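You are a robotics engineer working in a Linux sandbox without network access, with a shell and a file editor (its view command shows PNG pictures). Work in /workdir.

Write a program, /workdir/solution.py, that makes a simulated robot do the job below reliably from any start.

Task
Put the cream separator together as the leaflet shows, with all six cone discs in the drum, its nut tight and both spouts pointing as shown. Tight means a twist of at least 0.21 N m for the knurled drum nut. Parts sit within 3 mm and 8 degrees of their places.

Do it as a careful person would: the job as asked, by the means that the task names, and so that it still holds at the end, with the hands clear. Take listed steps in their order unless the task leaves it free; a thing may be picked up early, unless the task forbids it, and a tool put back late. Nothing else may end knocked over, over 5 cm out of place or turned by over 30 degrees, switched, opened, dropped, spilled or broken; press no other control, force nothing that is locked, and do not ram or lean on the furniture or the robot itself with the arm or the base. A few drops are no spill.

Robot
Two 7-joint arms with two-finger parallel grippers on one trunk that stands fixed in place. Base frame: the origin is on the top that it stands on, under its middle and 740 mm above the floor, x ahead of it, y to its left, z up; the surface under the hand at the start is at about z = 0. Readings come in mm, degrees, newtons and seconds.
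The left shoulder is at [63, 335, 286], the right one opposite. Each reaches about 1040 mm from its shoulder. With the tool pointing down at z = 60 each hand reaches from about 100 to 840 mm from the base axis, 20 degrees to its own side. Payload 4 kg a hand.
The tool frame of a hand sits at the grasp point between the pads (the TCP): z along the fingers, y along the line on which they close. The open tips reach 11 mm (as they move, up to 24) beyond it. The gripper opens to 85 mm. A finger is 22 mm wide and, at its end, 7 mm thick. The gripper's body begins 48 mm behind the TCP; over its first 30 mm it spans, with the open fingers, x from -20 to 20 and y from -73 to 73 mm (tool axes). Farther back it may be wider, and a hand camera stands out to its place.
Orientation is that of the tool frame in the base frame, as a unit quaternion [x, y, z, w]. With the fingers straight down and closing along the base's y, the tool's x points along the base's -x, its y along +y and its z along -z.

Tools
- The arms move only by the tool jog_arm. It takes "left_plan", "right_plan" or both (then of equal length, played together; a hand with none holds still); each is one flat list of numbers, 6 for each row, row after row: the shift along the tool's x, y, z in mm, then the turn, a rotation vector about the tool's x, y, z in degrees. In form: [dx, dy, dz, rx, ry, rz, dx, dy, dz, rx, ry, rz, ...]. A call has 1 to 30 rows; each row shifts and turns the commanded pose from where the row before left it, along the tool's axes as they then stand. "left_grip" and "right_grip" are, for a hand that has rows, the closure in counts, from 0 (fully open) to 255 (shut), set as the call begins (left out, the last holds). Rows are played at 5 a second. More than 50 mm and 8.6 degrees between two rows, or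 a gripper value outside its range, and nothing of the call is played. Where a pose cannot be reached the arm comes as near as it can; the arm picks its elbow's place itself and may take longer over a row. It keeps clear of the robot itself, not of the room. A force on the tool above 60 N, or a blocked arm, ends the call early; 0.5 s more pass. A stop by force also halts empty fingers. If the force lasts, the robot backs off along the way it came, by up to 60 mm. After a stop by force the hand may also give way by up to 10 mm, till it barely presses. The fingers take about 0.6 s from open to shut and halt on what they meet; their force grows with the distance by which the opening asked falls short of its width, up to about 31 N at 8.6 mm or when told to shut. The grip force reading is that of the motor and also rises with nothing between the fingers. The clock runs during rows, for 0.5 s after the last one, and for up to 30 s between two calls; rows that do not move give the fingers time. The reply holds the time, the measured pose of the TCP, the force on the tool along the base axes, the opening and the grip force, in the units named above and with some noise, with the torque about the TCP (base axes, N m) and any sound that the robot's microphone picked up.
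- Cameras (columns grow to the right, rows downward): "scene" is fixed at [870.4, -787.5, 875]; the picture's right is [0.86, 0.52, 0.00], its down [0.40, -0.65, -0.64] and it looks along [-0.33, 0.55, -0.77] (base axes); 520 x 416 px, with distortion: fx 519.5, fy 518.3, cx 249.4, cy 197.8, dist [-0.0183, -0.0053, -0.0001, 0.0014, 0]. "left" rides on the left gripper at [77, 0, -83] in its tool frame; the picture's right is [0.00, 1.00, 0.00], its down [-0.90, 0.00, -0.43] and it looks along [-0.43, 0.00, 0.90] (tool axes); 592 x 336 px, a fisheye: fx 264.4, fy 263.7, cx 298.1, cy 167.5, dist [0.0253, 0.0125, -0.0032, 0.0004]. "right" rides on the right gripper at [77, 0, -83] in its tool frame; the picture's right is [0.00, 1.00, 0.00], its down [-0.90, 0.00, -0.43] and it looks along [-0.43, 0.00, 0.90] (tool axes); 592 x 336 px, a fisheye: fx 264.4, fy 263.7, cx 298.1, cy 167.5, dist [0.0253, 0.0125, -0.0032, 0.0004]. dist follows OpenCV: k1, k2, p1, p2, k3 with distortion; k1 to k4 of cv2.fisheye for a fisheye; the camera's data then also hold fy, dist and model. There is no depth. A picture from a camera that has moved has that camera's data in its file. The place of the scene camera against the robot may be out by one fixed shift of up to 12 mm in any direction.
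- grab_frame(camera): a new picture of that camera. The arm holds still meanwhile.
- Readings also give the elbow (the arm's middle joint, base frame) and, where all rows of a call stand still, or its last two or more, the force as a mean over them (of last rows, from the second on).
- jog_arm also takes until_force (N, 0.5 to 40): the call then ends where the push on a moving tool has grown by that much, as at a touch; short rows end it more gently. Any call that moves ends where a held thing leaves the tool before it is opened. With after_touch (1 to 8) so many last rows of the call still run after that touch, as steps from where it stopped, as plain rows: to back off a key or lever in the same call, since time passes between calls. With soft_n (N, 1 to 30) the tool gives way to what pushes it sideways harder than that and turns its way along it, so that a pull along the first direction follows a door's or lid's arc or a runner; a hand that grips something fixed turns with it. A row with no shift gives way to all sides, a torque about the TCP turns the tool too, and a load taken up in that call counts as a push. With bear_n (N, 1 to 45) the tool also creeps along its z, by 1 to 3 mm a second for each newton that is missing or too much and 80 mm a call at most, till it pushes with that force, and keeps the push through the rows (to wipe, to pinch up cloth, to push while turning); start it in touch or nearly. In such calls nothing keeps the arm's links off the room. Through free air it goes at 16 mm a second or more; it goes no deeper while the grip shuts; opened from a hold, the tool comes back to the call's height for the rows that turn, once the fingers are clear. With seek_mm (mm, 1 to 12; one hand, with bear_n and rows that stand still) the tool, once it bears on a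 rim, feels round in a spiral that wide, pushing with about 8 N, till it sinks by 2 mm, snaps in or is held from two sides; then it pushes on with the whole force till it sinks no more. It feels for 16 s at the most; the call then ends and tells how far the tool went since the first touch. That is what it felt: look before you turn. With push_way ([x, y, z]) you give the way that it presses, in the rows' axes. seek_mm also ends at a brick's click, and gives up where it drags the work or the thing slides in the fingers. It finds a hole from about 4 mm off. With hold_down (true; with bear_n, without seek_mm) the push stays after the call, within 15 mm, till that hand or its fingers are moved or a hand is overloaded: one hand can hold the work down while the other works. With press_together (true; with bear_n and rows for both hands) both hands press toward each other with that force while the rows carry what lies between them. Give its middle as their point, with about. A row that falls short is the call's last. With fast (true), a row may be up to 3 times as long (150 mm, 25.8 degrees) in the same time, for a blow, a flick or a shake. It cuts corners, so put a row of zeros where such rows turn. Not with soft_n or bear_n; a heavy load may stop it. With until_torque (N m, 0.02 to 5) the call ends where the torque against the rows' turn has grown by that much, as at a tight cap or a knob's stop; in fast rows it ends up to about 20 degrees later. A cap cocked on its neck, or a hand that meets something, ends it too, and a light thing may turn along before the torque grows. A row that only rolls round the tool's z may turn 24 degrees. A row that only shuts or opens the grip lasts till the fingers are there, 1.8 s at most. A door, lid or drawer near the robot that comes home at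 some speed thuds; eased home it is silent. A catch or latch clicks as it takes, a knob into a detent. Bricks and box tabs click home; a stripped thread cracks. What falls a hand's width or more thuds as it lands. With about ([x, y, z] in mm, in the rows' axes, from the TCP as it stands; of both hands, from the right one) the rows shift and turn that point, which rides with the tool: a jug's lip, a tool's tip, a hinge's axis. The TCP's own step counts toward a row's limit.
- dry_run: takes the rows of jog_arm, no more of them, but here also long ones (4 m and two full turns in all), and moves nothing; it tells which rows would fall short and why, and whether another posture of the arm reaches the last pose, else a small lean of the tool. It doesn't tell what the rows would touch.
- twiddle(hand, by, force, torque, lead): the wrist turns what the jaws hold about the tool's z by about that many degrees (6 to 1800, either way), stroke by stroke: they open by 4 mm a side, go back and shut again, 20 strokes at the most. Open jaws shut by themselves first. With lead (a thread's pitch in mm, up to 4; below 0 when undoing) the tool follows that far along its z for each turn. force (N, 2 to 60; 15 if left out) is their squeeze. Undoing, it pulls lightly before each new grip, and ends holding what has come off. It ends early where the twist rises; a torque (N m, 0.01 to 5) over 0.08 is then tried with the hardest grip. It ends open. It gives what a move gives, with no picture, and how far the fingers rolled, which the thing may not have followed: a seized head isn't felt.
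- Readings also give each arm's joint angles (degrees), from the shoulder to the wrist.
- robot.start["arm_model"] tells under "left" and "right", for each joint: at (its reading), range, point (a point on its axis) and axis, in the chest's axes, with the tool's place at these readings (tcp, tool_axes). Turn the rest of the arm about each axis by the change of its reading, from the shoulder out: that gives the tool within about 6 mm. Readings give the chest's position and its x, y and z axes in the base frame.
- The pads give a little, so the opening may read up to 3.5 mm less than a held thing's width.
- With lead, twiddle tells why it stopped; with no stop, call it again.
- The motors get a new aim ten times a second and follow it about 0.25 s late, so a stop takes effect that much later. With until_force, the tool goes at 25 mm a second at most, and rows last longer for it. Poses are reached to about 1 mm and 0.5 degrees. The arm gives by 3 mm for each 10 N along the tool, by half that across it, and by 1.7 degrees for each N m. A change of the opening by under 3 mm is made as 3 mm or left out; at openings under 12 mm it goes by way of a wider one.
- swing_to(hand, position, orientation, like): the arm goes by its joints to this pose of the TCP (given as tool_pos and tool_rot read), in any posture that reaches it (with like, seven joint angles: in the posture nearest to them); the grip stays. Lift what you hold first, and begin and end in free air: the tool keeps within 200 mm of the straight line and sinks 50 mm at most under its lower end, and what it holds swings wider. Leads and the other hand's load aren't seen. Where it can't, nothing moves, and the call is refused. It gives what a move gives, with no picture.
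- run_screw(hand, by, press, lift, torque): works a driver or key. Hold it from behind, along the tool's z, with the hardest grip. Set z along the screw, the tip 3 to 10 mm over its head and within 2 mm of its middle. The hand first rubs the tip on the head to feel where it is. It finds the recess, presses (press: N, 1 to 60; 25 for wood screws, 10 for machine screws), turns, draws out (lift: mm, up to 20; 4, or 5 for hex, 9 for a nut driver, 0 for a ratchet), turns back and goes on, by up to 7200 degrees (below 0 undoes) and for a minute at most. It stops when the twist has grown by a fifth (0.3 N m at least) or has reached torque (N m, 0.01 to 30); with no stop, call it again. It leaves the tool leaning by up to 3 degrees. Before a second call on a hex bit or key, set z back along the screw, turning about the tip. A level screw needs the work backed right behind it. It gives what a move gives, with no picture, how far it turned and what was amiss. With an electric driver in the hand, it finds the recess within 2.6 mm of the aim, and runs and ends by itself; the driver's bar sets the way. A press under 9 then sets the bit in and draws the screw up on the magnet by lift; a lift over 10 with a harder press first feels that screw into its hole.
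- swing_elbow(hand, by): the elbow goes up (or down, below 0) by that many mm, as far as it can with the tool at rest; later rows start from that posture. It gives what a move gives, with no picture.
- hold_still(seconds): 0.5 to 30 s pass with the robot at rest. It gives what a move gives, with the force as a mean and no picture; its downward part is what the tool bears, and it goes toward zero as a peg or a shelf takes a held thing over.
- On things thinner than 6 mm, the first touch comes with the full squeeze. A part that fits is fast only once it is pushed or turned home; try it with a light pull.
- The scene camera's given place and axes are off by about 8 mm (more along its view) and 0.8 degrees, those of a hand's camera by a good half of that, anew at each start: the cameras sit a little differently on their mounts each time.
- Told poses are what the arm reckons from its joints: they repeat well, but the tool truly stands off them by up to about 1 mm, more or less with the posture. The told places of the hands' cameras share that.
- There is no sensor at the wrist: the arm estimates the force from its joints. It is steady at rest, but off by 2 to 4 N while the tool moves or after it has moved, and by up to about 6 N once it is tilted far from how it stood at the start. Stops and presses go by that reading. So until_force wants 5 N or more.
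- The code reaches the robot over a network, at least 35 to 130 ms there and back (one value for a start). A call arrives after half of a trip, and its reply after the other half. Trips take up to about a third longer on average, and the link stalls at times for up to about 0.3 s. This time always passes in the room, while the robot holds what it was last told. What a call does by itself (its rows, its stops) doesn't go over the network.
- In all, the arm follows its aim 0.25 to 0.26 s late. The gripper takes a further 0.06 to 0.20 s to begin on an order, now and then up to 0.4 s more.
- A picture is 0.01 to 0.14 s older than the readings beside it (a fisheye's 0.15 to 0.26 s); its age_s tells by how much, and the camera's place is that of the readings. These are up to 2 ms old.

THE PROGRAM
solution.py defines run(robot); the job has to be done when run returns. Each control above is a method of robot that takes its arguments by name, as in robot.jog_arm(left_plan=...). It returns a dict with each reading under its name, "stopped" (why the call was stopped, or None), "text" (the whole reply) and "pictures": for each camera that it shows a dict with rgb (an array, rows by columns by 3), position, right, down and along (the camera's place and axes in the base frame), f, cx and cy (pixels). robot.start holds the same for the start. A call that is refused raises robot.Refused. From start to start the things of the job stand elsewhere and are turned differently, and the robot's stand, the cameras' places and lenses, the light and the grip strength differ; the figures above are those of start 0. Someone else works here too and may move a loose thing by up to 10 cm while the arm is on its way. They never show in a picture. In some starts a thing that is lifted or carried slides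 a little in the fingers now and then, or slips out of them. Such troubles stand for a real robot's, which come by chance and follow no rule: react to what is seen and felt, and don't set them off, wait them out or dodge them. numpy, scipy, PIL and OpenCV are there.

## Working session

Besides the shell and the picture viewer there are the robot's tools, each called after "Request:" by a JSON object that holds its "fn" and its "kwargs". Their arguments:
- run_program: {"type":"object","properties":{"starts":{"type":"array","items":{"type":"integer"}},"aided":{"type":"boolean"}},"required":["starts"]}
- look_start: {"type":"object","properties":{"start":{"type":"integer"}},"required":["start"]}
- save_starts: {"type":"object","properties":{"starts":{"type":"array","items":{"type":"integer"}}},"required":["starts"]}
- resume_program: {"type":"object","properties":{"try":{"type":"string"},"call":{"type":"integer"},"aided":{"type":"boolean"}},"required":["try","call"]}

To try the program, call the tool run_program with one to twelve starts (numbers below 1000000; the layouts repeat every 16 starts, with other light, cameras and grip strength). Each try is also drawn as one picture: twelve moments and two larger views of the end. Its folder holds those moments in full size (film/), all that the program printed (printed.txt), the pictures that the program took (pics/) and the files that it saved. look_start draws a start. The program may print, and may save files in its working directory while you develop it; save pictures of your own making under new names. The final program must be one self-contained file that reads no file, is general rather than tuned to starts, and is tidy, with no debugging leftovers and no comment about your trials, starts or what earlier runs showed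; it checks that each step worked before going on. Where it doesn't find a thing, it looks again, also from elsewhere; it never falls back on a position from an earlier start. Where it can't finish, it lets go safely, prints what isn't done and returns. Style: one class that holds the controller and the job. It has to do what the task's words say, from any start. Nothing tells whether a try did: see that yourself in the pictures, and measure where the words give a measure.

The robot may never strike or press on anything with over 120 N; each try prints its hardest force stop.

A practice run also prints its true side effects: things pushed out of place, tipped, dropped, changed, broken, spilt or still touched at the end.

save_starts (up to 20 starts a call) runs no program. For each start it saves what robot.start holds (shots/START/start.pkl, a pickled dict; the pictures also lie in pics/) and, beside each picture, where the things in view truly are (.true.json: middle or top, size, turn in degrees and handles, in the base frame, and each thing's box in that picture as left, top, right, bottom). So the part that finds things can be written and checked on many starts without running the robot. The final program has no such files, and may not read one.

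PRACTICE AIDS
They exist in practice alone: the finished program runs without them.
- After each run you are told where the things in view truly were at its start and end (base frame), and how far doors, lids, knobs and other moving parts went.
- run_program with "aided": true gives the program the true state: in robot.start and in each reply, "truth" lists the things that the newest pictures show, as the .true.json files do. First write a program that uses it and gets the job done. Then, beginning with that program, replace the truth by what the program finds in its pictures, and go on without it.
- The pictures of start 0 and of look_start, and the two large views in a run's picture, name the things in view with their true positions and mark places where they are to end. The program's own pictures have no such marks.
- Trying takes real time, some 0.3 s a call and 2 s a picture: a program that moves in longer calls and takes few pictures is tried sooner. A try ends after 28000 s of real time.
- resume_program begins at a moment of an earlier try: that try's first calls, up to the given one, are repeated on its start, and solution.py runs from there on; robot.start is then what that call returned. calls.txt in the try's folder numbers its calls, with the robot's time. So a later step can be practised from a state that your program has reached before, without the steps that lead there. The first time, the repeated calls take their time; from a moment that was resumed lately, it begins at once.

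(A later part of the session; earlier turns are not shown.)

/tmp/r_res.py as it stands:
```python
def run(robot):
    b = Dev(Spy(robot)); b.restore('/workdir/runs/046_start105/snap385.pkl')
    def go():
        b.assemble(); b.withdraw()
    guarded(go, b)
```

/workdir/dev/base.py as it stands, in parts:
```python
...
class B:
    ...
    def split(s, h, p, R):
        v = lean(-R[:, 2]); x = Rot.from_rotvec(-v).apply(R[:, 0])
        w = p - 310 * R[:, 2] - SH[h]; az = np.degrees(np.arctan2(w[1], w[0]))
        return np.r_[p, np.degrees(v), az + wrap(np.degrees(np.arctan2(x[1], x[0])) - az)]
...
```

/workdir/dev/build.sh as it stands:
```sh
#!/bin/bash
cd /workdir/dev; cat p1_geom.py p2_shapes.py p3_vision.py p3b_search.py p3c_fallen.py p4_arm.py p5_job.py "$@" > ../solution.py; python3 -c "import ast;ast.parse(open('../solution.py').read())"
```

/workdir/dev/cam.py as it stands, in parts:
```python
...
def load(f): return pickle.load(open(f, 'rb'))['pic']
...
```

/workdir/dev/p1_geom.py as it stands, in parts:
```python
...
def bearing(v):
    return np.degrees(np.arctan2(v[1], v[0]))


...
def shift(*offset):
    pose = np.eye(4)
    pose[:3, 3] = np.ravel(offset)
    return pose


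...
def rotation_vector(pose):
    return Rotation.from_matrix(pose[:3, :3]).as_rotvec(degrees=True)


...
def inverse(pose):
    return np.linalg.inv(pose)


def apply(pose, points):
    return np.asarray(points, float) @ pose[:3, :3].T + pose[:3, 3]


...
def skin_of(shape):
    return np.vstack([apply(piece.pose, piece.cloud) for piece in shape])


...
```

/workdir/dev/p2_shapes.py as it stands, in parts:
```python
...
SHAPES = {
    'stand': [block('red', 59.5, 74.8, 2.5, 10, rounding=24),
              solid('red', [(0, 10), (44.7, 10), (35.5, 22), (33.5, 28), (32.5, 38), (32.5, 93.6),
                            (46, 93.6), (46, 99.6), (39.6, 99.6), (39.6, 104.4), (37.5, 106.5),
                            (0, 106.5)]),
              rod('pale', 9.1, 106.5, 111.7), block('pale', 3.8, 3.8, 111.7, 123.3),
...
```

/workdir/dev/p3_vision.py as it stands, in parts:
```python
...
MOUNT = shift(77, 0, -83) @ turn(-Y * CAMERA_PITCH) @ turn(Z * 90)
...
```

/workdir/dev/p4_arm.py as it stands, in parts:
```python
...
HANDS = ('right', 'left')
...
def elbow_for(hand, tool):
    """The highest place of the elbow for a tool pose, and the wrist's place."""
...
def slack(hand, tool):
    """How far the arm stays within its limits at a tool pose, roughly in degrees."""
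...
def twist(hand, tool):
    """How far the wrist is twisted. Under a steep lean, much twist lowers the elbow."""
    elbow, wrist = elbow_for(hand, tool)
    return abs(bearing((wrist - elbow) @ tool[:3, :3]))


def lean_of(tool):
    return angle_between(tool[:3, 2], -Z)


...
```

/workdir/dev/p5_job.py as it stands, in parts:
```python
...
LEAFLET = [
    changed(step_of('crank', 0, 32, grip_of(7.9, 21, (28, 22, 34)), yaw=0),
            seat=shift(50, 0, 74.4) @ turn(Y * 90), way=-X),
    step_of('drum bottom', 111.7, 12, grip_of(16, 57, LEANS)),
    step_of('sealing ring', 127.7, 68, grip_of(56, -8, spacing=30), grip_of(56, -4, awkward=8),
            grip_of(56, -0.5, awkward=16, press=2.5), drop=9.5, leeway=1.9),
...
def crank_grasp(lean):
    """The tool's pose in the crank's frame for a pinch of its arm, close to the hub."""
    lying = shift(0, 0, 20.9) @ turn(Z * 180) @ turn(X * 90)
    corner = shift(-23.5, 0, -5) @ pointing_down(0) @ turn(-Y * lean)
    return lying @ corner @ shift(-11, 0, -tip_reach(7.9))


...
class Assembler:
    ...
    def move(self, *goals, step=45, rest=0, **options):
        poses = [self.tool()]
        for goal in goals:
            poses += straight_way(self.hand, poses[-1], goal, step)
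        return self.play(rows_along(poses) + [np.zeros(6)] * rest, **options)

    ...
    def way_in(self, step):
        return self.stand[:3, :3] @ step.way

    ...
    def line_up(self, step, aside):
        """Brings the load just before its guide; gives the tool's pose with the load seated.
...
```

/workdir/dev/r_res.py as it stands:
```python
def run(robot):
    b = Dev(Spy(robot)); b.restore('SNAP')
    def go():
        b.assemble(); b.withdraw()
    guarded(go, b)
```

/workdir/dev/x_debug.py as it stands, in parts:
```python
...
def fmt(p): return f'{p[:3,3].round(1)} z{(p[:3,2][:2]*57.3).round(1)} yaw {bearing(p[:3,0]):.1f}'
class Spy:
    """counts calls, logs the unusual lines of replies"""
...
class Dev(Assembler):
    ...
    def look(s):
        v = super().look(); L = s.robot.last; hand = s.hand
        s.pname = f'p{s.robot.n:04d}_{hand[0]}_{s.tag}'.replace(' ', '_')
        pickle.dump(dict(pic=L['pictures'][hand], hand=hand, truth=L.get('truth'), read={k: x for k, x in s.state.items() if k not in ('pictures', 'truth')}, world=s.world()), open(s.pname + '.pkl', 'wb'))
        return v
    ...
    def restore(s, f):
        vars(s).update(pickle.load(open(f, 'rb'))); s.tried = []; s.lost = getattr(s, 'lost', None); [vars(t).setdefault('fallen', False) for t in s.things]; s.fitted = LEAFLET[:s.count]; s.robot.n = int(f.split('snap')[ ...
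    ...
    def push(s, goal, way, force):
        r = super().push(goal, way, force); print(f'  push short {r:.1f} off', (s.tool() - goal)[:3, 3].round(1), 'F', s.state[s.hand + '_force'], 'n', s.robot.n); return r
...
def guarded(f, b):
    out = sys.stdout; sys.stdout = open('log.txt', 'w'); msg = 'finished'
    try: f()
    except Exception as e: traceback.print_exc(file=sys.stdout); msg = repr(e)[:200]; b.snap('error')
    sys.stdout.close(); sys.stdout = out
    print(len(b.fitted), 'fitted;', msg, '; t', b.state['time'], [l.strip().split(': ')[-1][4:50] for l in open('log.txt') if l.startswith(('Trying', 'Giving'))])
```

View /workdir/v/a.png

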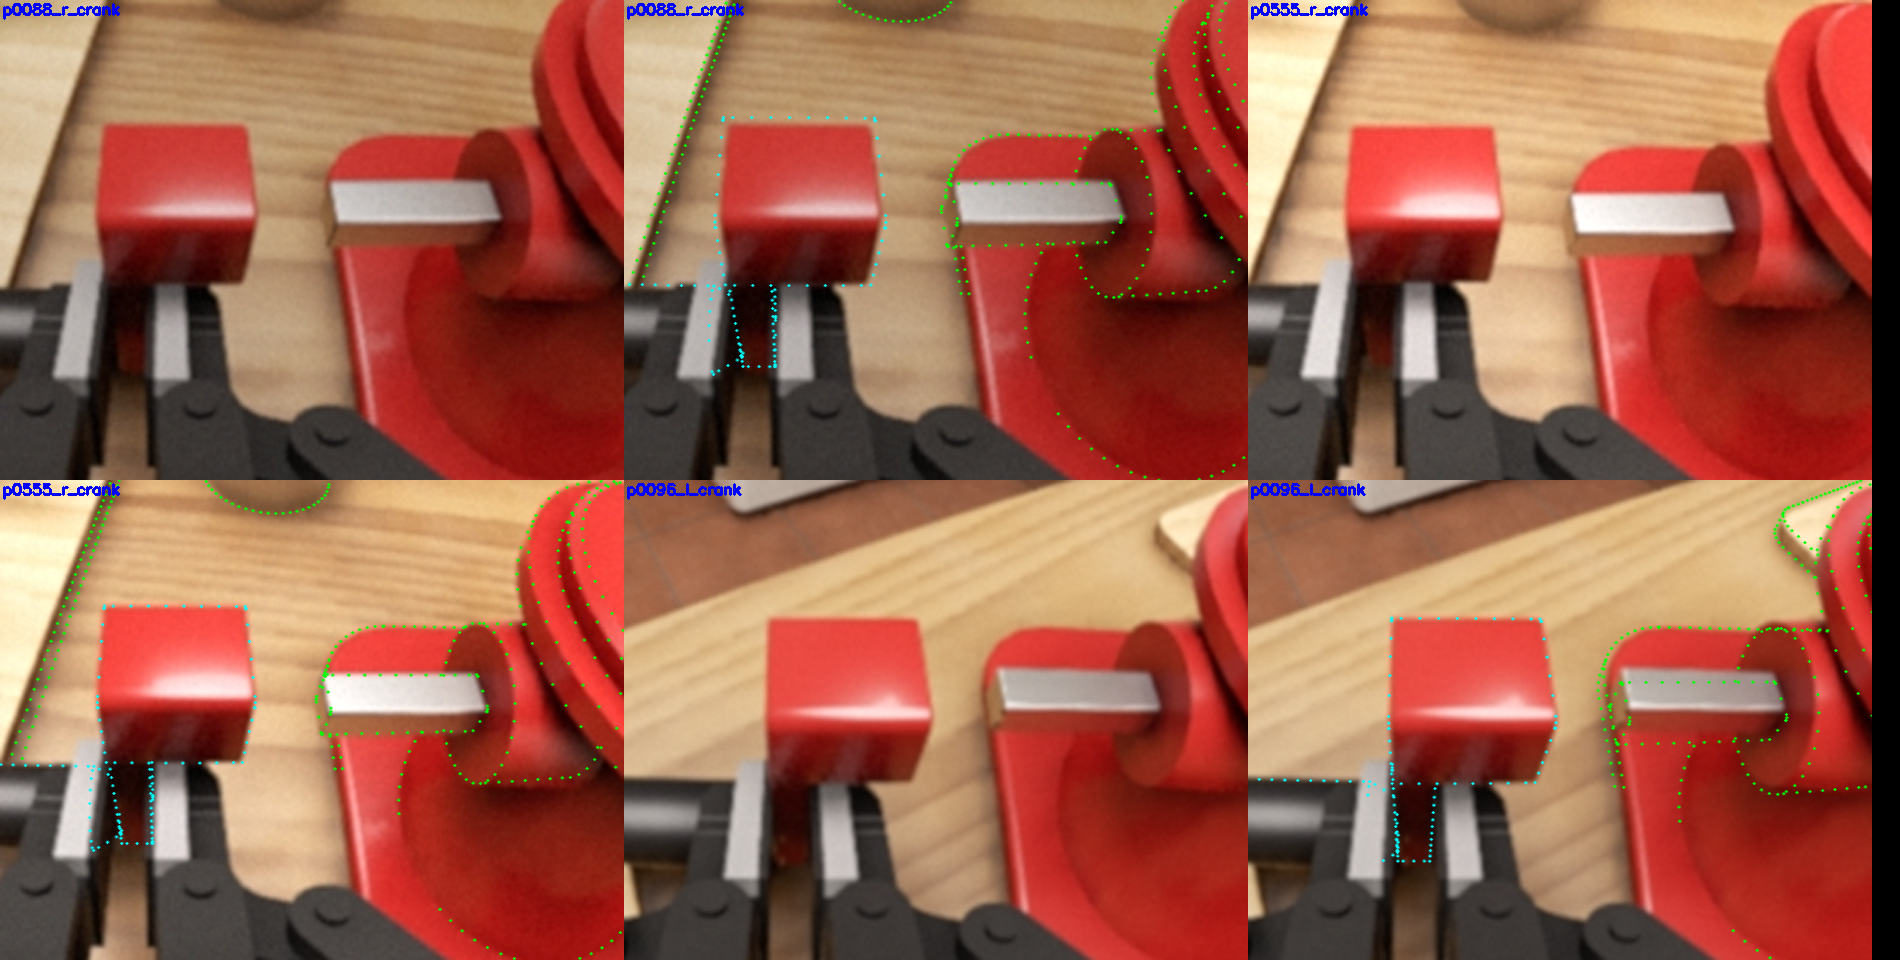

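```bash
cd /workdir/dev; export OMP_NUM_THREADS=1 OPENBLAS_NUM_THREADS=1; cat > t74.py <<'EOF'
"""posture at the crank's line-up, by hand"""
exec(open('pv.py').read().split("if __name__")[0])
for run in sorted(glob.glob('/workdir/runs/0[456][4-9]_start*')+glob.glob('/workdir/runs/063_start*')):
    if run.split('/')[-1][:3] not in ('046','049','054','057','058','063','065','066'): continue
    fs=sorted(glob.glob(run+'/p*_crank.pkl')); out=None; n=0
    for f in fs:
        d=pickle.load(open(f,'rb')); w=d['world']; h=d['hand']
        if w['load'] is not None:
            tool=shift(d['read'][h+'_tool_pos']); tool[:3,:3]=Rotation.from_quat(d['read'][h+'_tool_rot']).as_matrix()
            if lean_of(tool)>50:
                n+=1
                out=out or (h[0],np.round(d['read'][h+'_joint angles']).astype(int),round(d['read'][h+'_elbow'][2]-elbow_for(h,tool)[0][2]),{k[0]:round(slack(k,tool)) for k in HANDS},{k[0]:round(twist(k,tool)) for k in HANDS},w['stand'][:2,3].round(),round(bearing(w['stand'][:3,0])))
    if out and (out[0]=='r' or n>2 or '065' in run): print(run[-12:],n,*out)
EOF
python3 t74.py
```

```text
046_start104 1 r [ 66  58  13 123 -63 -52  -6] -4 {'r': 43, 'l': 43} {'r': 179, 'l': 170} [ 536. -186.] 83
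046_start109 4 l [  58   60  -13  108  108   68 -162] -5 {'r': 28, 'l': 28} {'r': 172, 'l': 165} [ 520. -186.] 90
049_start115 3 l [ 78  59  14 110 -75 -47   8] -4 {'r': 24, 'l': 24} {'r': 173, 'l': 167} [ 511. -191.] 89
049_start120 1 r [ 69  58  18 123 -62 -48  -8] -8 {'r': 43, 'l': 43} {'r': 180, 'l': 169} [ 535. -186.] 83
049_start122 3 l [ 68  58  10 125 -60 -55  -6] -2 {'r': 28, 'l': 28} {'r': 172, 'l': 180} [520. -86.] 90
049_start123 15 l [ 69  58  11 126 -58 -55  -9] -3 {'r': 28, 'l': 28} {'r': 171, 'l': 178} [520. -87.] 90
049_start125 2 r [ 68  59  14 132 -50 -57 -17] -6 {'r': 27, 'l': 27} {'r': 172, 'l': 164} [ 521. -186.] 90
054_start150 5 l [ 73  58  17 115 -55 -46  -2] -8 {'r': 39, 'l': 39} {'r': 178, 'l': 172} [ 521. -182.] 81
058_start174 7 l [  77   59   14  112   97   49 -170] -4 {'r': 22, 'l': 22} {'r': 174, 'l': 167} [ 520. -137.] 96
058_start184 1 r [ 66  58  14 123 -62 -52  -7] -6 {'r': 43, 'l': 43} {'r': 180, 'l': 169} [ 536. -187.] 83
058_start186 3 l [ 69  58  10 125 -60 -56  -7] -2 {'r': 26, 'l': 26} {'r': 172, 'l': 178} [521. -86.] 90
063_start216 1 r [ 71  58  18 119 -67 -46  -2] -9 {'r': 46, 'l': 46} {'r': 174, 'l': 173} [ 543. -158.] 84
063_start225 4 l [ 66  58  15 126 -50 -53 -12] -6 {'r': 43, 'l': 43} {'r': 165, 'l': 178} [551. -71.] 89
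065_start227 2 l [  79   59   16  110  104   46 -170] -6 {'r': 24, 'l': 24} {'r': 172, 'l': 165} [ 510. -191.] 89
065_start228 1 l [ 68  57   9 126 -60 -56  -6] -1 {'r': 27, 'l': 27} {'r': 171, 'l': 179} [520. -86.] 90
065_start229 1 l [ 77  58  16 124 -68 -49  -6] -7 {'r': 19, 'l': 19} {'r': 176, 'l': 179} [510. -90.] 93
065_start230 1 l [ 71  58  13 115 -56 -48   0] -4 {'r': 39, 'l': 39} {'r': 177, 'l': 172} [ 521. -182.] 81
065_start231 1 l [  79   58   15  114   88   49 -169] -5 {'r': 19, 'l': 19} {'r': 175, 'l': 169} [523. -86.] 104
065_start232 1 l [ 80  60  27 112 -58 -36  -4] -20 {'r': 44, 'l': 43} {'r': 178, 'l': 168} [ 536. -186.] 83
065_start233 3 l [  93   64   35  106   80   31 -161] -36 {'r': 19, 'l': 21} {'r': 169, 'l': 162} [ 517. -184.] 96
065_start234 1 l [ 71  57  14 126 -58 -53  -9] -5 {'r': 28, 'l': 28} {'r': 171, 'l': 179} [521. -86.] 90
065_start235 1 l [ 70  57  12 125 -60 -53  -8] -4 {'r': 27, 'l': 27} {'r': 171, 'l': 179} [519. -86.] 91
065_start236 2 l [ 51  60   9 141 -33 -74 -20] -2 {'r': 36, 'l': 4} {'r': 148, 'l': 167} [528.  14.] 86
065_start237 2 l [  79   59   16  109  101   45 -168] -7 {'r': 27, 'l': 27} {'r': 172, 'l': 164} [ 520. -187.] 90
065_start238 2 l [  79   58   15  113   97   48 -170] -5 {'r': 22, 'l': 22} {'r': 174, 'l': 167} [ 520. -137.] 96
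066_start239 3 l [ 70  57  14 124 -59 -51  -7] -5 {'r': 32, 'l': 32} {'r': 170, 'l': 179} [530. -87.] 91
066_start242 3 l [  78   59   15  109  102   45 -168] -5 {'r': 27, 'l': 27} {'r': 173, 'l': 164} [ 520. -186.] 90
066_start244 13 l [ 63  57   2 125 -60 -61  -3] 1 {'r': 27, 'l': 27} {'r': 171, 'l': 179} [521. -86.] 90
066_start246 1 r [ 56  58  -4 129 -60 -68  -5] -1 {'r': 25, 'l': 25} {'r': 174, 'l': 167} [ 511. -189.] 87
066_start248 78 r [ 71  58  12 132 -51 -59 -16] -4 {'r': 17, 'l': 17} {'r': 172, 'l': 166} [ 510. -156.] 95
```

```bash
cd /workdir/dev; export OMP_NUM_THREADS=1 OPENBLAS_NUM_THREADS=1; cat t72.py; cat > t75.py <<'EOF'
exec(open('pv.py').read().split("if __name__")[0])
run=sys.argv[1]; k=0
nominal=inverse(crank_grasp(28))
for f in sorted(glob.glob(f'/workdir/runs/{run}/p*_crank.pkl')):
    d=pickle.load(open(f,'rb')); w=d['world']; h=d['hand']
    if w['load'] is None: continue
    k+=1
    if k%int(sys.argv[2]) and k<70 and k>3: continue
    e=w['load'].held@inverse(nominal)
    print(f[-17:-12],'held',(w['load'].held-nominal)[:3,3].round(1),rotation_vector(e).round(1),'stand',w['stand'][:3,3].round(1),round(bearing(w['stand'][:3,0]),1))
m=inverse(MOUNT)@w['mount'][h]; print('mount',m[:3,3],rotation_vector(m),w['offset'])
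EOF
python3 t75.py 066_start248 4; grep -E "cal " ../runs/066_start248/log.txt; sed -n 498,545p ../runs/066_start248/log.txt | cut -c1-130 | grep -v "stand 0"
```

```text
"""crank: pushes needed, and how far the estimate of the hold moved"""
import glob,re,sys,numpy as np
for run in sorted(sum((glob.glob(f'/workdir/runs/{r}_start*') for r in sys.argv[1:]),[])):
    L=open(run+'/log.txt').read()
    if '-- 0 crank' not in L or 'picked' not in L: continue
    seg=L[L.index('-- 0 crank'):].split('-- 1 ')[0]; seg=seg[seg.index('picked'):]
    P=[float(a) for a,b in re.findall(r'push short ([-\d.]+) off \[([^\]]*)\]',seg) if float(a)>25 and abs(float(b.split()[1]))>20]
    D=np.array([[float(x) for x in d.split()] for d in re.findall(r'held [\d.]+ d \[([^\]]*)\]',seg)])
    S=np.array([[float(x) for x in d.split()] for d in re.findall(r'stand [\d.]+ d \[([^\]]*)\]',seg)])
    cal=re.findall(r'cal left ([\d.]+) [^\[]*\[([^\]]*)\] +\[([^\]]*)\]',L); cal=cal[-1] if cal else ['','','']
    print(run[-12:],'misses',len(P),'hold moved',D.sum(0).round(1),'first',D[0],'stand',S[-1] ,'cal',cal[0],' '.join(cal[2].split()))
p0088 held [ 0.5 -0.1 -0.1] [-0.   0.2  0.1] stand [ 510.3 -155.8   -0.1] 94.7
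p0094 held [-0.7  0.7 -0.2] [0.  0.1 0. ] stand [ 510.4 -156.6    0.1] 94.7
p0099 held [-0.7  0.7 -0.8] [-0.   1.2 -0. ] stand [ 510.1 -157.     0. ] 94.7
p0105 held [-0.6  0.6 -1.3] [-0.   1.7 -0. ] stand [ 510.3 -156.9    0.1] 94.7
p0129 held [-0.6  0.7 -1.5] [-0.   1.7 -0. ] stand [ 510.7 -157.1    0.1] 94.9
p0152 held [-0.4  0.7 -1.6] [-0.   1.3 -0. ] stand [ 510.3 -157.1    0.1] 94.7
p0182 held [-0.1  0.7 -1.7] [-0.   1.6  0. ] stand [ 510.2 -157.3    0.1] 94.8
p0204 held [-0.1  0.7 -2.3] [-0.   2.4 -0. ] stand [ 510.2 -157.2    0.1] 94.8
p0227 held [ 0.1  0.7 -2.2] [-0.   1.7 -0. ] stand [ 509.7 -157.3    0.1] 94.7
p0251 held [ 0.2  0.8 -2.2] [-0.   1.5 -0. ] stand [ 510.1 -157.3    0.1] 94.9
p0281 held [ 1.1  0.9 -4.2] [-0.   5.4 -0. ] stand [ 510.2 -157.2    0.1] 94.8
p0305 held [ 1.3  0.8 -4.4] [ 0.   5.2 -0. ] stand [ 510.1 -157.2    0.1] 94.9
p0329 held [ 1.6  0.9 -4.4] [0.  4.8 0. ] stand [ 510.  -157.3    0.1] 94.9
p0360 held [ 1.6  1.  -4.3] [0.  4.5 0. ] stand [ 509.9 -157.3    0. ] 94.8
p0384 held [ 1.8  0.9 -5.7] [0. 7. 0.] stand [ 509.9 -158.4    0.3] 95.0
p0408 held [ 2.   0.9 -5.5] [0.  6.5 0. ] stand [ 510.  -158.2    0.3] 95.0
p0431 held [ 1.9  0.9 -4.9] [0.  5.8 0. ] stand [ 509.9 -158.1    0.1] 95.1
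p0460 held [ 2.   0.9 -5.2] [0.  6.3 0. ] stand [ 510.  -158.4    0.1] 95.1
p0482 held [ 2.   0.9 -5.2] [0.  6.3 0. ] stand [ 509.8 -158.4    0.1] 95.1
p0506 held [ 1.9  0.9 -4.9] [0.  5.7 0. ] stand [ 509.8 -158.4    0.1] 95.2
p0517 held [ 1.9  0.9 -4.7] [0.  5.5 0. ] stand [ 509.8 -158.3    0.2] 95.2
p0519 held [-1.2  0.5  3.2] [-0.  -3.1 -0. ] stand [ 510.1 -158.5    0.2] 95.2
p0531 held [-1.   0.5  3. ] [-0.  -2.3 -0. ] stand [ 509.8 -158.4    0.1] 95.2
p0537 held [-0.4  0.6  2.4] [-0. -1. -0.] stand [ 510.1 -158.7    0.2] 95.1
p0539 held [-3.1  0.1  5.7] [-0.  -0.6 -0. ] stand [ 510.2 -158.5    0.2] 95.1
p0543 held [-3.2  0.1  6. ] [-0.  -0.6 -0. ] stand [ 509.9 -158.1    0. ] 95.0
p0549 held [-3.3  0.1  6.2] [-0.  -0.6 -0. ] stand [ 509.9 -158.5    0.2] 95.0
p0555 held [-3.4  0.   6.4] [-0.  -0.5 -0. ] stand [ 509.9 -158.5    0.1] 95.0
p0560 held [-3.5  0.1  6.4] [-0.  -0.5 -0. ] stand [ 509.8 -158.4    0.1] 95.0
mount [ 6.29 -1.   -1.76] [-0.63  0.26 -0.09] {'right': array([ 0. ,  0. , -0.5]), 'left': array([ 0.68, -0.35, -0.05])}
  cal right 0.59 offset [ 0.   0.  -0.5] [ 6.29 -1.   -1.76] [-0.63  0.26 -0.09] [ 536.1 -186.3    0. ] z[-0. -0.] yaw 82.6 []
  cal left 0.52 offset [ 0.68 -0.35 -0.05] [-0.58 -0.29  6.74] [-0.83 -0.05 -0.2 ] [ 536.1 -186.3    0. ] z[-0. -0.] yaw 82.8 []
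Trying again: the crank does not go home.
  trouble r pos [473.9, -51.2, 58.1] open 8.0 25.2 q [61, 59, 0, 133, -52, -72, -11] elb 0 n 522
    []
== snap 522 t=716.7 cpu=63 trouble
   ![525] right hand out of reach, approached as far as the arm can: row 1
  unfold r pos [468.9, -450.0, 302.2] open 8.0 24.5 q [-52, 25, -56, 86, -158, -79, 175] elb -23 n 525
  unfolded r pos [468.9, -450.0, 302.2] open 8.0 24.5 q [-52, 25, -56, 86, -158, -79, 175] elb -23 n 526
-- 0 crank
  room [0. 0. 0.]
  push short 0.7 off [-0.5 -0.3  0.7] F [3.0, 2.1, -4.4] n 530
  held 0.42 d [ 0.6  0.1 -0.6] [0.  1.3 0. ] open 8.0 p0531_r_crank [] [500.3 -62.1  81.3]
   ![534] stopped in row 4 (right hand): touch
  push short 33.6 off [-3.3 33.5  0.1] F [3.1, 3.7, -3.6] n 534
  push short -0.6 off [-0.2 -0.3 -0.6] F [3.4, 1.7, -3.7] n 536
  held 0.47 d [-2.7 -0.5  3.3] [-0.   0.3 -0. ] open 8.0 p0537_r_crank [] [503.  -61.9  75.3]
  held 0.46 d [-0.1 -0.   0.3] [0. 0. 0.] open 8.0 p0539_r_crank [] [502.7 -69.6  74.5]
   ![540] stopped in row 4 (right hand): touch
  push short 31.5 off [-2.9 31.3  0.2] F [3.1, 2.4, -3.7] n 540
  push short -0.2 off [-0.8 -0.3 -0.2] F [3.2, 1.2, -3.9] n 542
  held 0.50 d [-0.1 -0.   0.2] [ 0.  0. -0.] open 8.0 p0543_r_crank [] [501.5 -62.   78.2]
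   ![546] stopped in row 4 (right hand): touch
  push short 32.0 off [-3.3 31.8  0.6] F [1.7, 1.8, -3.4] n 546
  push short 0.6 off [ 0.3 -0.   0.6] F [2.9, 1.3, -4.7] n 548
  held 0.48 d [-0.1 -0.   0.1] [-0.   0.1 -0. ] open 8.0 p0549_r_crank [] [501.  -62.2  81.2]
   ![552] stopped in row 7 (right hand): touch
  push short 15.9 off [-1.4 15.9 -0.1] F [3.2, 0.7, -3.0] n 552
  push short -0.1 off [-0.5  0.4 -0.1] F [4.0, 2.8, -3.5] n 554
  held 0.49 d [-0.1  0.1  0.1] [0.  0.1 0. ] open 8.0 p0555_r_crank [] [502.  -61.6  80.1]
   ![557] stopped in row 4 (right hand): touch
  push short 31.7 off [-2.6 31.6 -0.6] F [3.6, 1.3, -2.9] n 557
  push short -0.4 off [-0.4  1.3 -0.4] F [4.8, 0.0, -3.0] n 559
  held 0.50 d [-0. -0.  0.] [-0.   0.1  0. ] open 8.0 p0560_r_crank [] [500.3 -60.6  78.5]
   ![563] stopped in row 9 (right hand): touch
  push short 2.5 off [-0.1  2.5  0.6] F [4.6, 0.7, -0.4] n 563
  check 0.63 [ 0.2 -0.2  1.5] z[1.9 0.3] yaw 0.4 misfit 1.4 abs [-4.  51.4] p0566_r_crank []
== snap 566 t=777.5 cpu=64 crank
-- 1 drum bottom
  plan right merit 53.4 wide 34 grip 16/57 lean 0 [ 421.9 -587.7   81.7] z[-0.  0.] yaw -30.0
   ![567] right hand out of reach, approached as far as the arm can: row 4 (row 4: joint 4, 6 at its end (1 is at the shoulder); s
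  unfold r pos [453.1, -132.1, 151.0] open 19.2 0.0 q [3, 72, -86, 144, -64, -116, 40] elb -231 n 567
```

```bash
cd /workdir/dev; cat res.sh r_res3.py; ls ../runs/066_start248/snap*; grep -n "crank" p2_shapes.py; sed -n 1,79p p2_shapes.py | head -50; python3 - <<'EOF'
import json,glob
f=sorted(glob.glob('/workdir/shots/8/pics/*.true.json'))[0]
for t in json.load(open(f)):
    if 'crank' in str(t) or 'stand' in str(t): print(t)
EOF
```

```text
#!/bin/bash
# res.sh RUN SNAP : build a resume program
cd /workdir/dev; sed "s#SNAP#/workdir/runs/$1/snap$2.pkl#" r_res.py > /tmp/r_res.py; ./build.sh x_debug.py /tmp/r_res.py
def run(robot):
    b = Dev(Spy(robot)); b.restore('SNAP'); LEAFLET[:] = LEAFLET[:2]
    def go():
        b.recover(1); b.assemble(); b.withdraw()
    guarded(go, b)
../runs/066_start248/snap167.pkl
../runs/066_start248/snap255.pkl
../runs/066_start248/snap34.pkl
../runs/066_start248/snap345.pkl
../runs/066_start248/snap435.pkl
../runs/066_start248/snap45.pkl
../runs/066_start248/snap522.pkl
../runs/066_start248/snap566.pkl
../runs/066_start248/snap57.pkl
../runs/066_start248/snap592.pkl
../runs/066_start248/snap68.pkl
../runs/066_start248/snap78.pkl
24:    'crank': [block('red', 10.5, 10.5, 0, 24.7, rounding=1.3),


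# ---------------------------------------------------------------------------------- the parts

def cup(paint, height, floor=()):
    """The wall that both spouts and the float chamber share: a skirt below and a lip on top."""
    return solid(paint, [(40.3, 0), (43.7, 0), (43.7, height - 6), (39.7, height - 6),
                         (39.7, height - 1), (39.2, height - 0.4), (36.2, height - 0.4),
                         (36.2, height - 10), (40.3, height - 10), *floor])


def pipe(paint, height):
    return rod(paint, 7.9, 0, 59.5, at=(42, 0, height), axis=(1, 0, -0.18))


SHAPES = {
    'stand': [block('red', 59.5, 74.8, 2.5, 10, rounding=24),
              solid('red', [(0, 10), (44.7, 10), (35.5, 22), (33.5, 28), (32.5, 38), (32.5, 93.6),
                            (46, 93.6), (46, 99.6), (39.6, 99.6), (39.6, 104.4), (37.5, 106.5),
                            (0, 106.5)]),
              rod('pale', 9.1, 106.5, 111.7), block('pale', 3.8, 3.8, 111.7, 123.3),
              rod('red', 16, 28, 50, at=(0, 0, 74.4), axis=X),
              block('pale', 4.3, 4.3, 50, 81.8, at=(0, 0, 74.4), axis=X)],
    'crank': [block('red', 10.5, 10.5, 0, 24.7, rounding=1.3),
              block('red', 25.6, 6.8, 17, 24.8, at=(36.2, 0, 0)),
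              solid('black', [(0, 24.8), (6.6, 24.8), (10.7, 31.5), (10.7, 63.8), (6.7, 69),
                              (0, 69)], at=(54, 0, 0))],
    'drum bottom': [solid('pale', [(0, 0), (15, 0), (15, 8), (29, 8), (29, 16), (11, 18),
                                   (11, 31.5), (8, 31.5), (8, 79.7), (6, 83), (0, 83)])],
    'sealing ring': [solid('black', [(24, 0), (29, 0), (29, 4), (24, 4)])],
    'cone disc': [solid('pale', [(22, 0), (24, 0), (24, 1.8), (12.6, 16), (8.6, 16), (8.6, 13.5),
                                  (11, 13.5)])],
    'drum hood': [solid('pale', [(26, 0), (29.1, 0), (29.1, 28.8), (15.6, 45.3), (15.6, 49.2),
                                  (8.6, 49.2), (8.6, 45), (12, 45), (26, 27)])],
    'drum nut': [solid('yellow', [(8.3, 0), (14.1, 0), (14.1, 12), (8.3, 12)])],
    'skim milk spout': [cup('blue', 68), pipe('blue', 43.6)],
    'cream spout': [cup('yellow', 42, [(40.3, 14), (17.9, 27), (17.9, 25), (40.3, 12)]),
                    pipe('yellow', 20)],
    'float chamber': [cup('pale', 42, [(40.3, 11.7), (26.9, 11.7), (26.9, 16.7), (23, 16.7),
                                        (23, 11.7), (0, 11.7), (0, 9), (40.3, 9)])],
    'float': [solid('red', [(0, 0), (19, 0), (22, 2.6), (22, 10.8), (5.7, 12.4), (5.7, 27),
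                            (4.5, 28), (0, 28)])],
    'milk tank': [solid('pale', [(40.3, 0), (43.6, 0), (43.6, 8.6), (66.5, 43.5), (70.3, 53),
                                  (74, 85), (70.6, 85), (67.2, 54), (63.5, 44.5), (42.1, 11.7),
                                  (0, 11.7), (0, 9), (40.3, 9)]),
                  solid('pale', [(5.8, 11.7), (10, 11.7), (10, 29), (5.8, 29)])],
    'tap': [solid('black', [(0, 74.7), (7, 74.7), (10.8, 77.7), (10.8, 90.8), (8.8, 92.8),
                            (0, 92.8)]),
            rod('pale', 4.7, 0, 74.7)],
    'plinth': [rod('wood', 26.2, -12, 0)],
```

```bash
cd /workdir/dev; cat p3_vision.py; sed -n 1,140p p3b_search.py
```

```text
# ---------------------------------------------------------------------------------- pictures

def project(view, points):
    """The pixels of points in the picture of a hand's fisheye camera."""
    local = apply(inverse(view.pose), points)
    radius = norm(local[..., :2]) + 1e-9
    angle = np.arctan2(radius, local[..., 2])
    scale = angle * np.polyval([*view.distortion[::-1], 1], np.minimum(angle, 1.5) ** 2) / radius
    return local[..., :2] * scale[..., None] * view.focal + view.centre


def in_picture(view, pixels, margin=3):
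    rows, columns = view.image.shape[:2]
    x, y = pixels[..., 0], pixels[..., 1]
    within = (x >= margin) & (y >= margin) & (x < columns - margin) & (y < rows - margin)
    return within & (norm(pixels - view.centre) < 290 - margin)


def sample(image, pixels):
    """The image's values at an array of pixels with two leading dimensions."""
    return cv2.remap(image, pixels.astype(np.float32), None, cv2.INTER_LINEAR,
                     borderMode=cv2.BORDER_REPLICATE)


def edge_strength(view, pixels, normals):
    """How clear an edge runs across the normals at these pixels: its contrast and 0 to 1."""
    gx, gy = (sample(gradient, pixels) for gradient in view.gradients)
    nx, ny = normals.T.astype(np.float32)[:, :, None, None]
    across = norm(gx * nx + gy * ny)
    excess = np.maximum(across - norm(gx * ny - gy * nx), 0) ** 2
    return across, excess / (excess + 6 ** 2)


def traced(view, shape, pose, others=()):
    """The visible outline: its points, their pixels, and the outline's normals in the picture."""
    points, directions = outline(shape, pose, view.pose[:3, 3], [*others, *view.hand_bodies])
    pixels = project(view, points)
    tangents = project(view, points + directions * 0.5) - pixels
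    keep = in_picture(view, pixels)
    return points[keep], pixels[keep], unit(tangents[keep])[:, ::-1] * (1, -1)


def edges_near(view, shape, pose, reach, others=()):
    """For each outline point, the edges within reach pixels to either side of it."""
    points, pixels, normals = traced(view, shape, pose, others)
    if not len(points):
        return None
    steps = np.arange(-reach - 0.5, reach + 0.6, 0.5)
    contrast, strength = edge_strength(view, pixels[:, None] + steps[:, None] * normals[:, None],
                                       normals)
    left, middle, right = contrast[:, :-2], contrast[:, 1:-1], contrast[:, 2:]
    peak = (middle > left) & (middle >= right)
    curvature = np.maximum(2 * middle - left - right, 1e-6)
    offsets = steps[1:-1] + peak * 0.25 * (right - left) / curvature
    moved = project(view, points[:, None] + 0.1 * np.eye(3)) - pixels[:, None]
    return SimpleNamespace(points=points, offsets=offsets, strength=strength[:, 1:-1] * peak,
                           slope=10 * (moved * normals[:, None]).sum(2))


def motion_rows(edges, frame):
    """How each point's offset follows a small shift along a frame's axes and a turn about them."""
    turning = np.radians(np.cross(edges.points - frame[:3, 3], edges.slope))
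    return np.hstack([edges.slope @ frame[:3, :3], turning @ frame[:3, :3]])


def motion(step):
    return shift(step[:3]) @ turn(step[3:6])


def align(rows, edges, reach, spread, wanted):
    """The step that lays the outline on its edges, drawn toward wanted within spread."""
    offsets = np.vstack([e.offsets for e in edges])
    strength = np.vstack([e.strength for e in edges])
    prior = np.diag(1 / np.square(spread))
    step = np.zeros(rows.shape[1])
    for width in np.geomspace(max(reach / 2, 0.7), 0.7, 8):
        miss = offsets - (rows @ step)[:, None]
        weights = strength * np.exp(-0.5 * (miss / width) ** 2)
        total = weights.sum(1)
        aim = (weights * offsets).sum(1) / (total + 1e-9)
        weighted = rows.T * total / (total + 0.3) / (2 + width) ** 2
        step = np.linalg.solve(weighted @ rows + prior, weighted @ aim + prior @ wanted)
    support = (strength * np.exp(-0.5 * (offsets - (rows @ step)[:, None]) ** 2 / 0.8 ** 2)).max(1)
    return step, support


def refine(views, shape, pose, spread, others=(), reaches=(5, 3, 2), frame=None):
    """The pose that fits the views best, and the share of its outline that lies on edges.

    spread tells how far it is likely to be off: along the frame's x, y, z and about them.
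    """
    frame = shift(apply(pose, shape[0].middle)) if frame is None else frame
    within, moved, score = inverse(frame) @ pose, np.zeros(6), 0.0
    for reach in reaches:
        edges = [e for e in (edges_near(v, shape, pose, reach, others) for v in views) if e]
        if sum(len(e.points) for e in edges) < 15:
            return pose, 0.0
        rows = np.vstack([motion_rows(e, frame @ shift(moved[:3])) for e in edges])
        step, support = align(rows, edges, reach, spread, -moved)
        moved += step
        pose, score = frame @ motion(moved) @ within, support.mean()
    return pose, score


def slide(views, shape, pose, offsets, others=()):
    """How well the outline lies on edges when it is shifted by each of the offsets."""
    total, count = np.zeros(len(offsets)), 0
    for view in views:
        points, _, normals = traced(view, shape, pose, others)
        every = max(1, len(points) // 120)
        points, normals = points[::every], normals[::every]
        if len(points):
            pixels = project(view, points[:, None] + offsets)
            total += (edge_strength(view, pixels, normals)[1] * in_picture(view, pixels)).sum(0)
            count += len(points)
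    return total / max(count, 30)


CAMERA_PITCH = 25.5
MOUNT = shift(77, 0, -83) @ turn(-Y * CAMERA_PITCH) @ turn(Z * 90)


def placed(view, tool, mount):
    """The view, taken by a camera that is so mounted on a tool at this pose."""
    hand_bodies = fingers(tool, view.opening) + fingers(tool, view.opening, KNUCKLE)
    return changed(view, tool=tool, pose=tool @ mount, hand_bodies=hand_bodies)


def make_view(picture, hand, opening):
    image = cv2.GaussianBlur(picture['rgb'].astype(np.float32), (0, 0), 0.7)
    return SimpleNamespace(
        image=image, hand=hand, opening=opening,
        wood=np.median(tones(image[60:190:4, 120:470:4]), axis=(0, 1)),
        gradients=[cv2.Sobel(image, -1, dx, 1 - dx, scale=1 / 8) for dx in (1, 0)],
        focal=np.array([picture['f'], picture['fy']]), distortion=np.array(picture['dist']),
        centre=np.array([picture['cx'], picture['cy']]))


def told_pose(picture):
    pose = shift(picture['position'])
    axes = np.array([picture['right'], picture['down'], picture['along']]).T
    pose[:3, :3] = Rotation.from_matrix(axes).as_matrix()
    return pose


def without_hand(view):
    return changed(view, hand_bodies=[])


def mount_from_pads(views):
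    """The hand camera's mount, roughly: the finger pads are at known places in the tool."""
    offsets = grid((9, 0.75), (9, 0.75), (20, 2))
    scores = sum(slide([without_hand(view)], *pad, offsets @ view.pose[:3, :3].T)
                 for view in views for pad in fingers(view.tool, view.opening))
    return MOUNT @ shift(-offsets[scores.argmax()])


def calibrate(views, stand, mount):
    """The hand camera's mount and the stand's pose, from views at several wrist angles."""
    spread = (3, 3, 6, 0.35, 0.35, 0.2, 20, 20, 3, 0.03, 0.03, 10)
    for reach in (5, 3, 2, 2):
        rows, edges = [], []
        for view in views:
            view.pose = view.tool @ mount
            sights = [(without_hand(view), *pad, 0) for pad in fingers(view.tool, view.opening)]
            for source, shape, pose, loose in [*sights, (view, SHAPES['stand'], stand, 1)]:
                found = edges_near(source, shape, pose, reach)
                if found:
                    edges.append(found)
                    rows.append(np.hstack([-motion_rows(found, view.pose),
                                           loose * motion_rows(found, stand)]))
        off = inverse(mount) @ MOUNT
        wanted = np.r_[off[:3, 3], rotation_vector(off), 0, 0, -stand[2, 3], 0, 0, 0]
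        step, _ = align(np.vstack(rows), edges, reach, spread, wanted)
        mount, stand = mount @ motion(step[:6]), stand @ motion(step[6:])
    return mount, stand


# ---------------------------------------------------------------------------------- searching

DIRECTIONS = 8
PAINTS = ('red', 'blue', 'yellow', 'black', 'pale')
FLAT, TIPPED = (4, 4, 0.3, 0.03, 0.03, 5), (4, 4, 1.5, 3, 3, 5)
CELL, MAP_CORNER, MAP_SIZE = 2, np.array([130, -760]), (340, 710)


def cells_of(points):
    return tuple(np.clip((points[:, :2] - MAP_CORNER) / CELL + 0.5, 0,
                         np.subtract(MAP_SIZE, 1)).astype(int).T)


def height_map(bodies, margin):
    """The height of the bodies over the table top, each grown sideways by the margin."""
    heights = np.zeros(MAP_SIZE, np.float32)
    for shape, pose in bodies:
        points = apply(pose, skin_of(shape))
        np.maximum.at(heights, cells_of(points), points[:, 2])
    size = 2 * round(margin / CELL) + 1
    return cv2.dilate(heights, cv2.getStructuringElement(cv2.MORPH_ELLIPSE, (size, size)))


def headroom(heights, tool, points):
    """How far the points, which ride with the tool, stay above everything beneath them."""
    points = apply(tool, points)
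    return (points[:, 2] - heights[cells_of(points)]).min()


def tones(image):
    """Redness, blueness and brightness on a scale that the exposure only shifts."""
    red, green, blue = np.moveaxis(np.log(image + 8), -1, 0)
    return np.stack([red - green, blue - green, (red + green + blue) / 3], -1)


def paint_shares(view, colours):
    """How much these colours look like each of the paints, against the wood round them."""
    red, blue, bright = np.moveaxis(tones(colours) - view.wood, -1, 0)
    shares = [np.minimum(red - 0.08, blue + red + 0.05 - 0.15) / 0.15,
              np.minimum(blue - 0.15, -red - 0.1) / 0.1,
              np.minimum((-blue - 0.08) / 0.15, (0.15 - red) / 0.1),
              np.minimum((-bright - 0.45) / 0.4, (0.4 - np.abs(red)) / 0.2),
              np.minimum(blue - 0.04, 0.02 - red) / 0.07 * (bright > -0.1) * (red > -0.2)]
    return np.clip(shares, 0, 1)


def open_pixels(view, bodies, boards):
    """Which pixels show neither the camera's own hand, nor a body, nor a board's edge."""
    mask = np.ones(view.image.shape[:2], np.uint8)
    for group, margin in ((view.hand_bodies, 11), (bodies, 5)):
        for shape, pose in group:
            for piece in shape:
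                pixels = project(view, apply(pose, skin_of([piece])[::3])).astype(np.int32)
                cv2.fillConvexPoly(mask, cv2.convexHull(pixels), 0)
        mask = cv2.erode(mask, np.ones((margin, margin), np.uint8))
    for (piece,), pose in boards:
        edges = project(view, apply(pose @ piece.pose, piece.creases))
        cv2.polylines(mask, list(edges.round().astype(np.int32)), True, 0, 3)
    return mask


def layers_of(views, bodies, boards=()):
    """A function that gives, for a height, maps of the edges and paints that would lie there.

    The bodies and the boards' edges are known already, and are left out.
    """
    xs, ys = (corner + CELL * np.arange(size) for corner, size in zip(MAP_CORNER, MAP_SIZE))
    masks = [open_pixels(view, bodies, boards) for view in views]
    angles = np.arange(DIRECTIONS)[:, None, None] * np.float32(2 * np.pi / DIRECTIONS)

    @functools.cache
    def layer(height):
        total = np.zeros((DIRECTIONS + len(PAINTS), len(xs), len(ys)), np.float32)
        weights = np.full(total.shape[1:], 0.01, np.float32)
        for view, mask in zip(views, masks):
            near = slice(*np.searchsorted(ys, view.pose[1, 3] + np.array([-330, 330])))
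            if near.stop - near.start < 3:
                continue
            points = np.stack(np.meshgrid(xs, ys[near], [height], indexing='ij'), -1)[:, :, 0]
            pixels = project(view, points)
            weight = unit(view.pose[:3, 3] - points)[..., 2] ** 4
            weight *= in_picture(view, pixels) * sample(mask, pixels)
            plan = sample(view.image, pixels)
            gx, gy = (cv2.Sobel(plan, -1, 1 - k, k, scale=1 / 8) for k in (1, 0))
            xx, yy, xy = ((a * b).sum(2) for a, b in ((gx, gx), (gy, gy), (gx, gy)))
            squared = (xx + yy) / 2 + (xx - yy) / 2 * np.cos(angles) + xy * np.sin(angles)
            across = np.sqrt(np.abs(squared))
            excess = np.maximum(across - np.roll(across, DIRECTIONS // 2, axis=0), 0) ** 2
            edges = [e - cv2.blur(e, (11, 11)) for e in excess / (excess + 8 ** 2)]
            total[:, :, near] += weight * np.concatenate([edges, paint_shares(view, plan)])
            weights[:, near] += weight
        return (total / weights * 100).astype(np.int8)

    return layer


def painted(shape, pose, eye, others=()):
    """Points on a shape's coloured faces that the eye sees, and the numbers of their paints."""
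    points, paints = [np.zeros((0, 3))], []
    for piece in shape:
        if piece.paint in PAINTS:
            spots, normals = surface(piece, pose, 150)
            spots = spots[(unit(eye - spots) * normals).sum(1) > 0.3]
            points.append(spots[~hidden(spots, eye, [(shape, pose), *others])][:25])
            paints += [PAINTS.index(piece.paint)] * len(points[-1])
    return np.vstack(points), np.array(paints, int)


def overlap(*offset):
    """The part of the map that is still on it after a shift back by so many cells."""
    return tuple(slice(max(k, 0), size + min(k, 0)) for k, size in zip(offset, MAP_SIZE))


def candidates(layer, shape, attitudes, free, count=8):
    """The likeliest poses of a shape in the free cells of the map.

    Each attitude is a pose at the origin and the yaws by which it is tried.
    """
    best, which, poses = np.full(MAP_SIZE, -1, np.float32), np.zeros(MAP_SIZE, int), []
    for rest, yaws in attitudes:
        eye = apply(rest, shape[0].middle) + 3000 * Z
        edges, directions = (
            np.vstack([a[::len(a) // 70 + 1] for a in arrays])
            for arrays in zip(*(outline([piece], rest, eye, [(shape, rest)]) for piece in shape)))
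        spots, paints = painted(shape, rest, eye)
        for yaw in yaws:
            normals = np.round((bearing(directions.T) + yaw + 90) / 180 * DIRECTIONS).astype(int)
            score = np.zeros(MAP_SIZE, np.float32)
            for points, maps, weight in ((edges, normals % DIRECTIONS, 1),
                                         (spots, paints + DIRECTIONS, 0.2)):
                total = np.zeros(MAP_SIZE, np.int16)
                cells = np.round(apply(turn(Z * yaw), points) / (CELL, CELL, 5)).astype(int)
                for (i, j, level), k in zip(cells, maps):
                    total[overlap(-i, -j)] += layer(5 * level)[k][overlap(i, j)]
                score += total * np.float32(weight / max(len(points), 1))
            which[score > best] = len(poses)
            best = np.maximum(best, score)
            poses.append(turn(Z * yaw) @ rest)
```

```bash
cd /workdir/dev; cat > r_res4.py <<'EOF'
def run(robot):
    b = Dev(Spy(robot)); b.restore('SNAP'); LEAFLET[:] = LEAFLET[:2]
    def go():
        step = LEAFLET[0]; way = b.way_in(step)
        for aside in [(0, 0), (0, 0), (0, 2.2), (0, -2.2), (0, 0)]:
            seated = b.line_up(step, np.array(aside)); v = b.look()
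            pose = b.tool() @ b.load.held; sk = apply(pose, skin_of(SHAPES['crank']))
            print('EST crank', ((sk.min(0) + sk.max(0)) / 2).round(1), pose[:3, 3].round(1), 'x', pose[:3, 0].round(3), 'z', pose[:3, 2].round(3), 'stand', fmt(b.stand), apply(b.stand, 11 * X).round(1))
            for t in b.robot.last['truth']:
                if t['name'] in ('crank', 'separator stand'): print('TRUE', {k: x for k, x in t.items() if k != 'box'})
            short = b.push(shift(way * 1.5) @ seated, way, 5)
            if short < 25: break
            b.move(shift(-way * (step.entry + 7)) @ seated, step=10, rest=1)
    guarded(go, b)
EOF
sed "s#SNAP#/workdir/runs/066_start248/snap167.pkl#" r_res4.py > /tmp/r_res.py; ./build.sh x_debug.py /tmp/r_res.py
```

```text
(no output)
```

Request:
{"fn": "resume_program", "kwargs": {"try": "066_start248", "call": 167, "aided": true}}

```text
start 248: the program ran to its end; ended at 326 s after 35 calls; force stops 0; side effects: cs crank is still touched; picture: runs/067_start248/film.png
truly, at the start (base frame, mm): separator stand middle [537.0, -175.0, 62.0], turned 83.0 degrees; crank middle [435.0, 71.0, 21.0], turned 86.0 degrees; drum bottom middle [422.0, -587.0, 42.0], turned 158.0 degrees; sealing ring middle [508.0, -410.0, 24.0], turned 88.0 degrees; cone disc middle [666.0, -499.0, 29.0], turned 88.0 degrees; cone disc middle [668.0, -414.0, 29.0], turned 88.0 degrees; cone disc middle [670.0, -329.0, 29.0], turned 88.0 degrees; cone disc middle [586.0, -497.0, 29.0], turned 88.0 degrees; cone disc middle [588.0, -412.0, 29.0], turned 88.0 degrees; cone disc middle [591.0, -327.0, 29.0], turned 88.0 degrees; drum hood middle [679.0, -78.0, 25.0], turned 128.0 degrees; skim milk spout middle [645.0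, 82.0, 44.0], turned 36.0 degrees; cream spout middle [541.0, 96.0, 31.0], turned 136.0 degrees; float chamber middle [713.0, 323.0, 26.0], turned -91.0 degrees; float middle [505.0, -600.0, 14.0], turned -81.0 degrees; milk tank middle [503.0, 311.0, 53.0], turned -126.0 degrees
truly, at the end (base frame, mm): separator stand middle [509.0, -145.0, 62.0], turned 95.0 degrees; crank middle [503.0, -33.0, 42.0], turned 95.0 degrees; drum bottom middle [422.0, -587.0, 42.0], turned 158.0 degrees; sealing ring middle [508.0, -410.0, 24.0], turned 88.0 degrees; cone disc middle [666.0, -499.0, 29.0], turned 88.0 degrees; cone disc middle [668.0, -414.0, 29.0], turned 88.0 degrees; cone disc middle [670.0, -329.0, 29.0], turned 88.0 degrees; cone disc middle [586.0, -497.0, 29.0], turned 88.0 degrees; cone disc middle [588.0, -412.0, 29.0], turned 88.0 degrees; cone disc middle [591.0, -327.0, 29.0], turned 88.0 degrees; drum hood middle [679.0, -78.0, 25.0], turned 128.0 degrees; skim milk spout middle [645.0, 84.0, 44.0], turned 36.0 degrees; cream spout middle [541.0, 98.0, 31.0], turned 136.0 degrees; float chamber middle [713.0, 325.0, 26.0], turned -92.0 degrees; float middle [505.0, -600.0, 14.0], turned -81.0 degrees; milk tank middle [504.0, 313.0, 53.0], turned -126.0 degrees
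0 fitted; finished ; t 325.6 []
```

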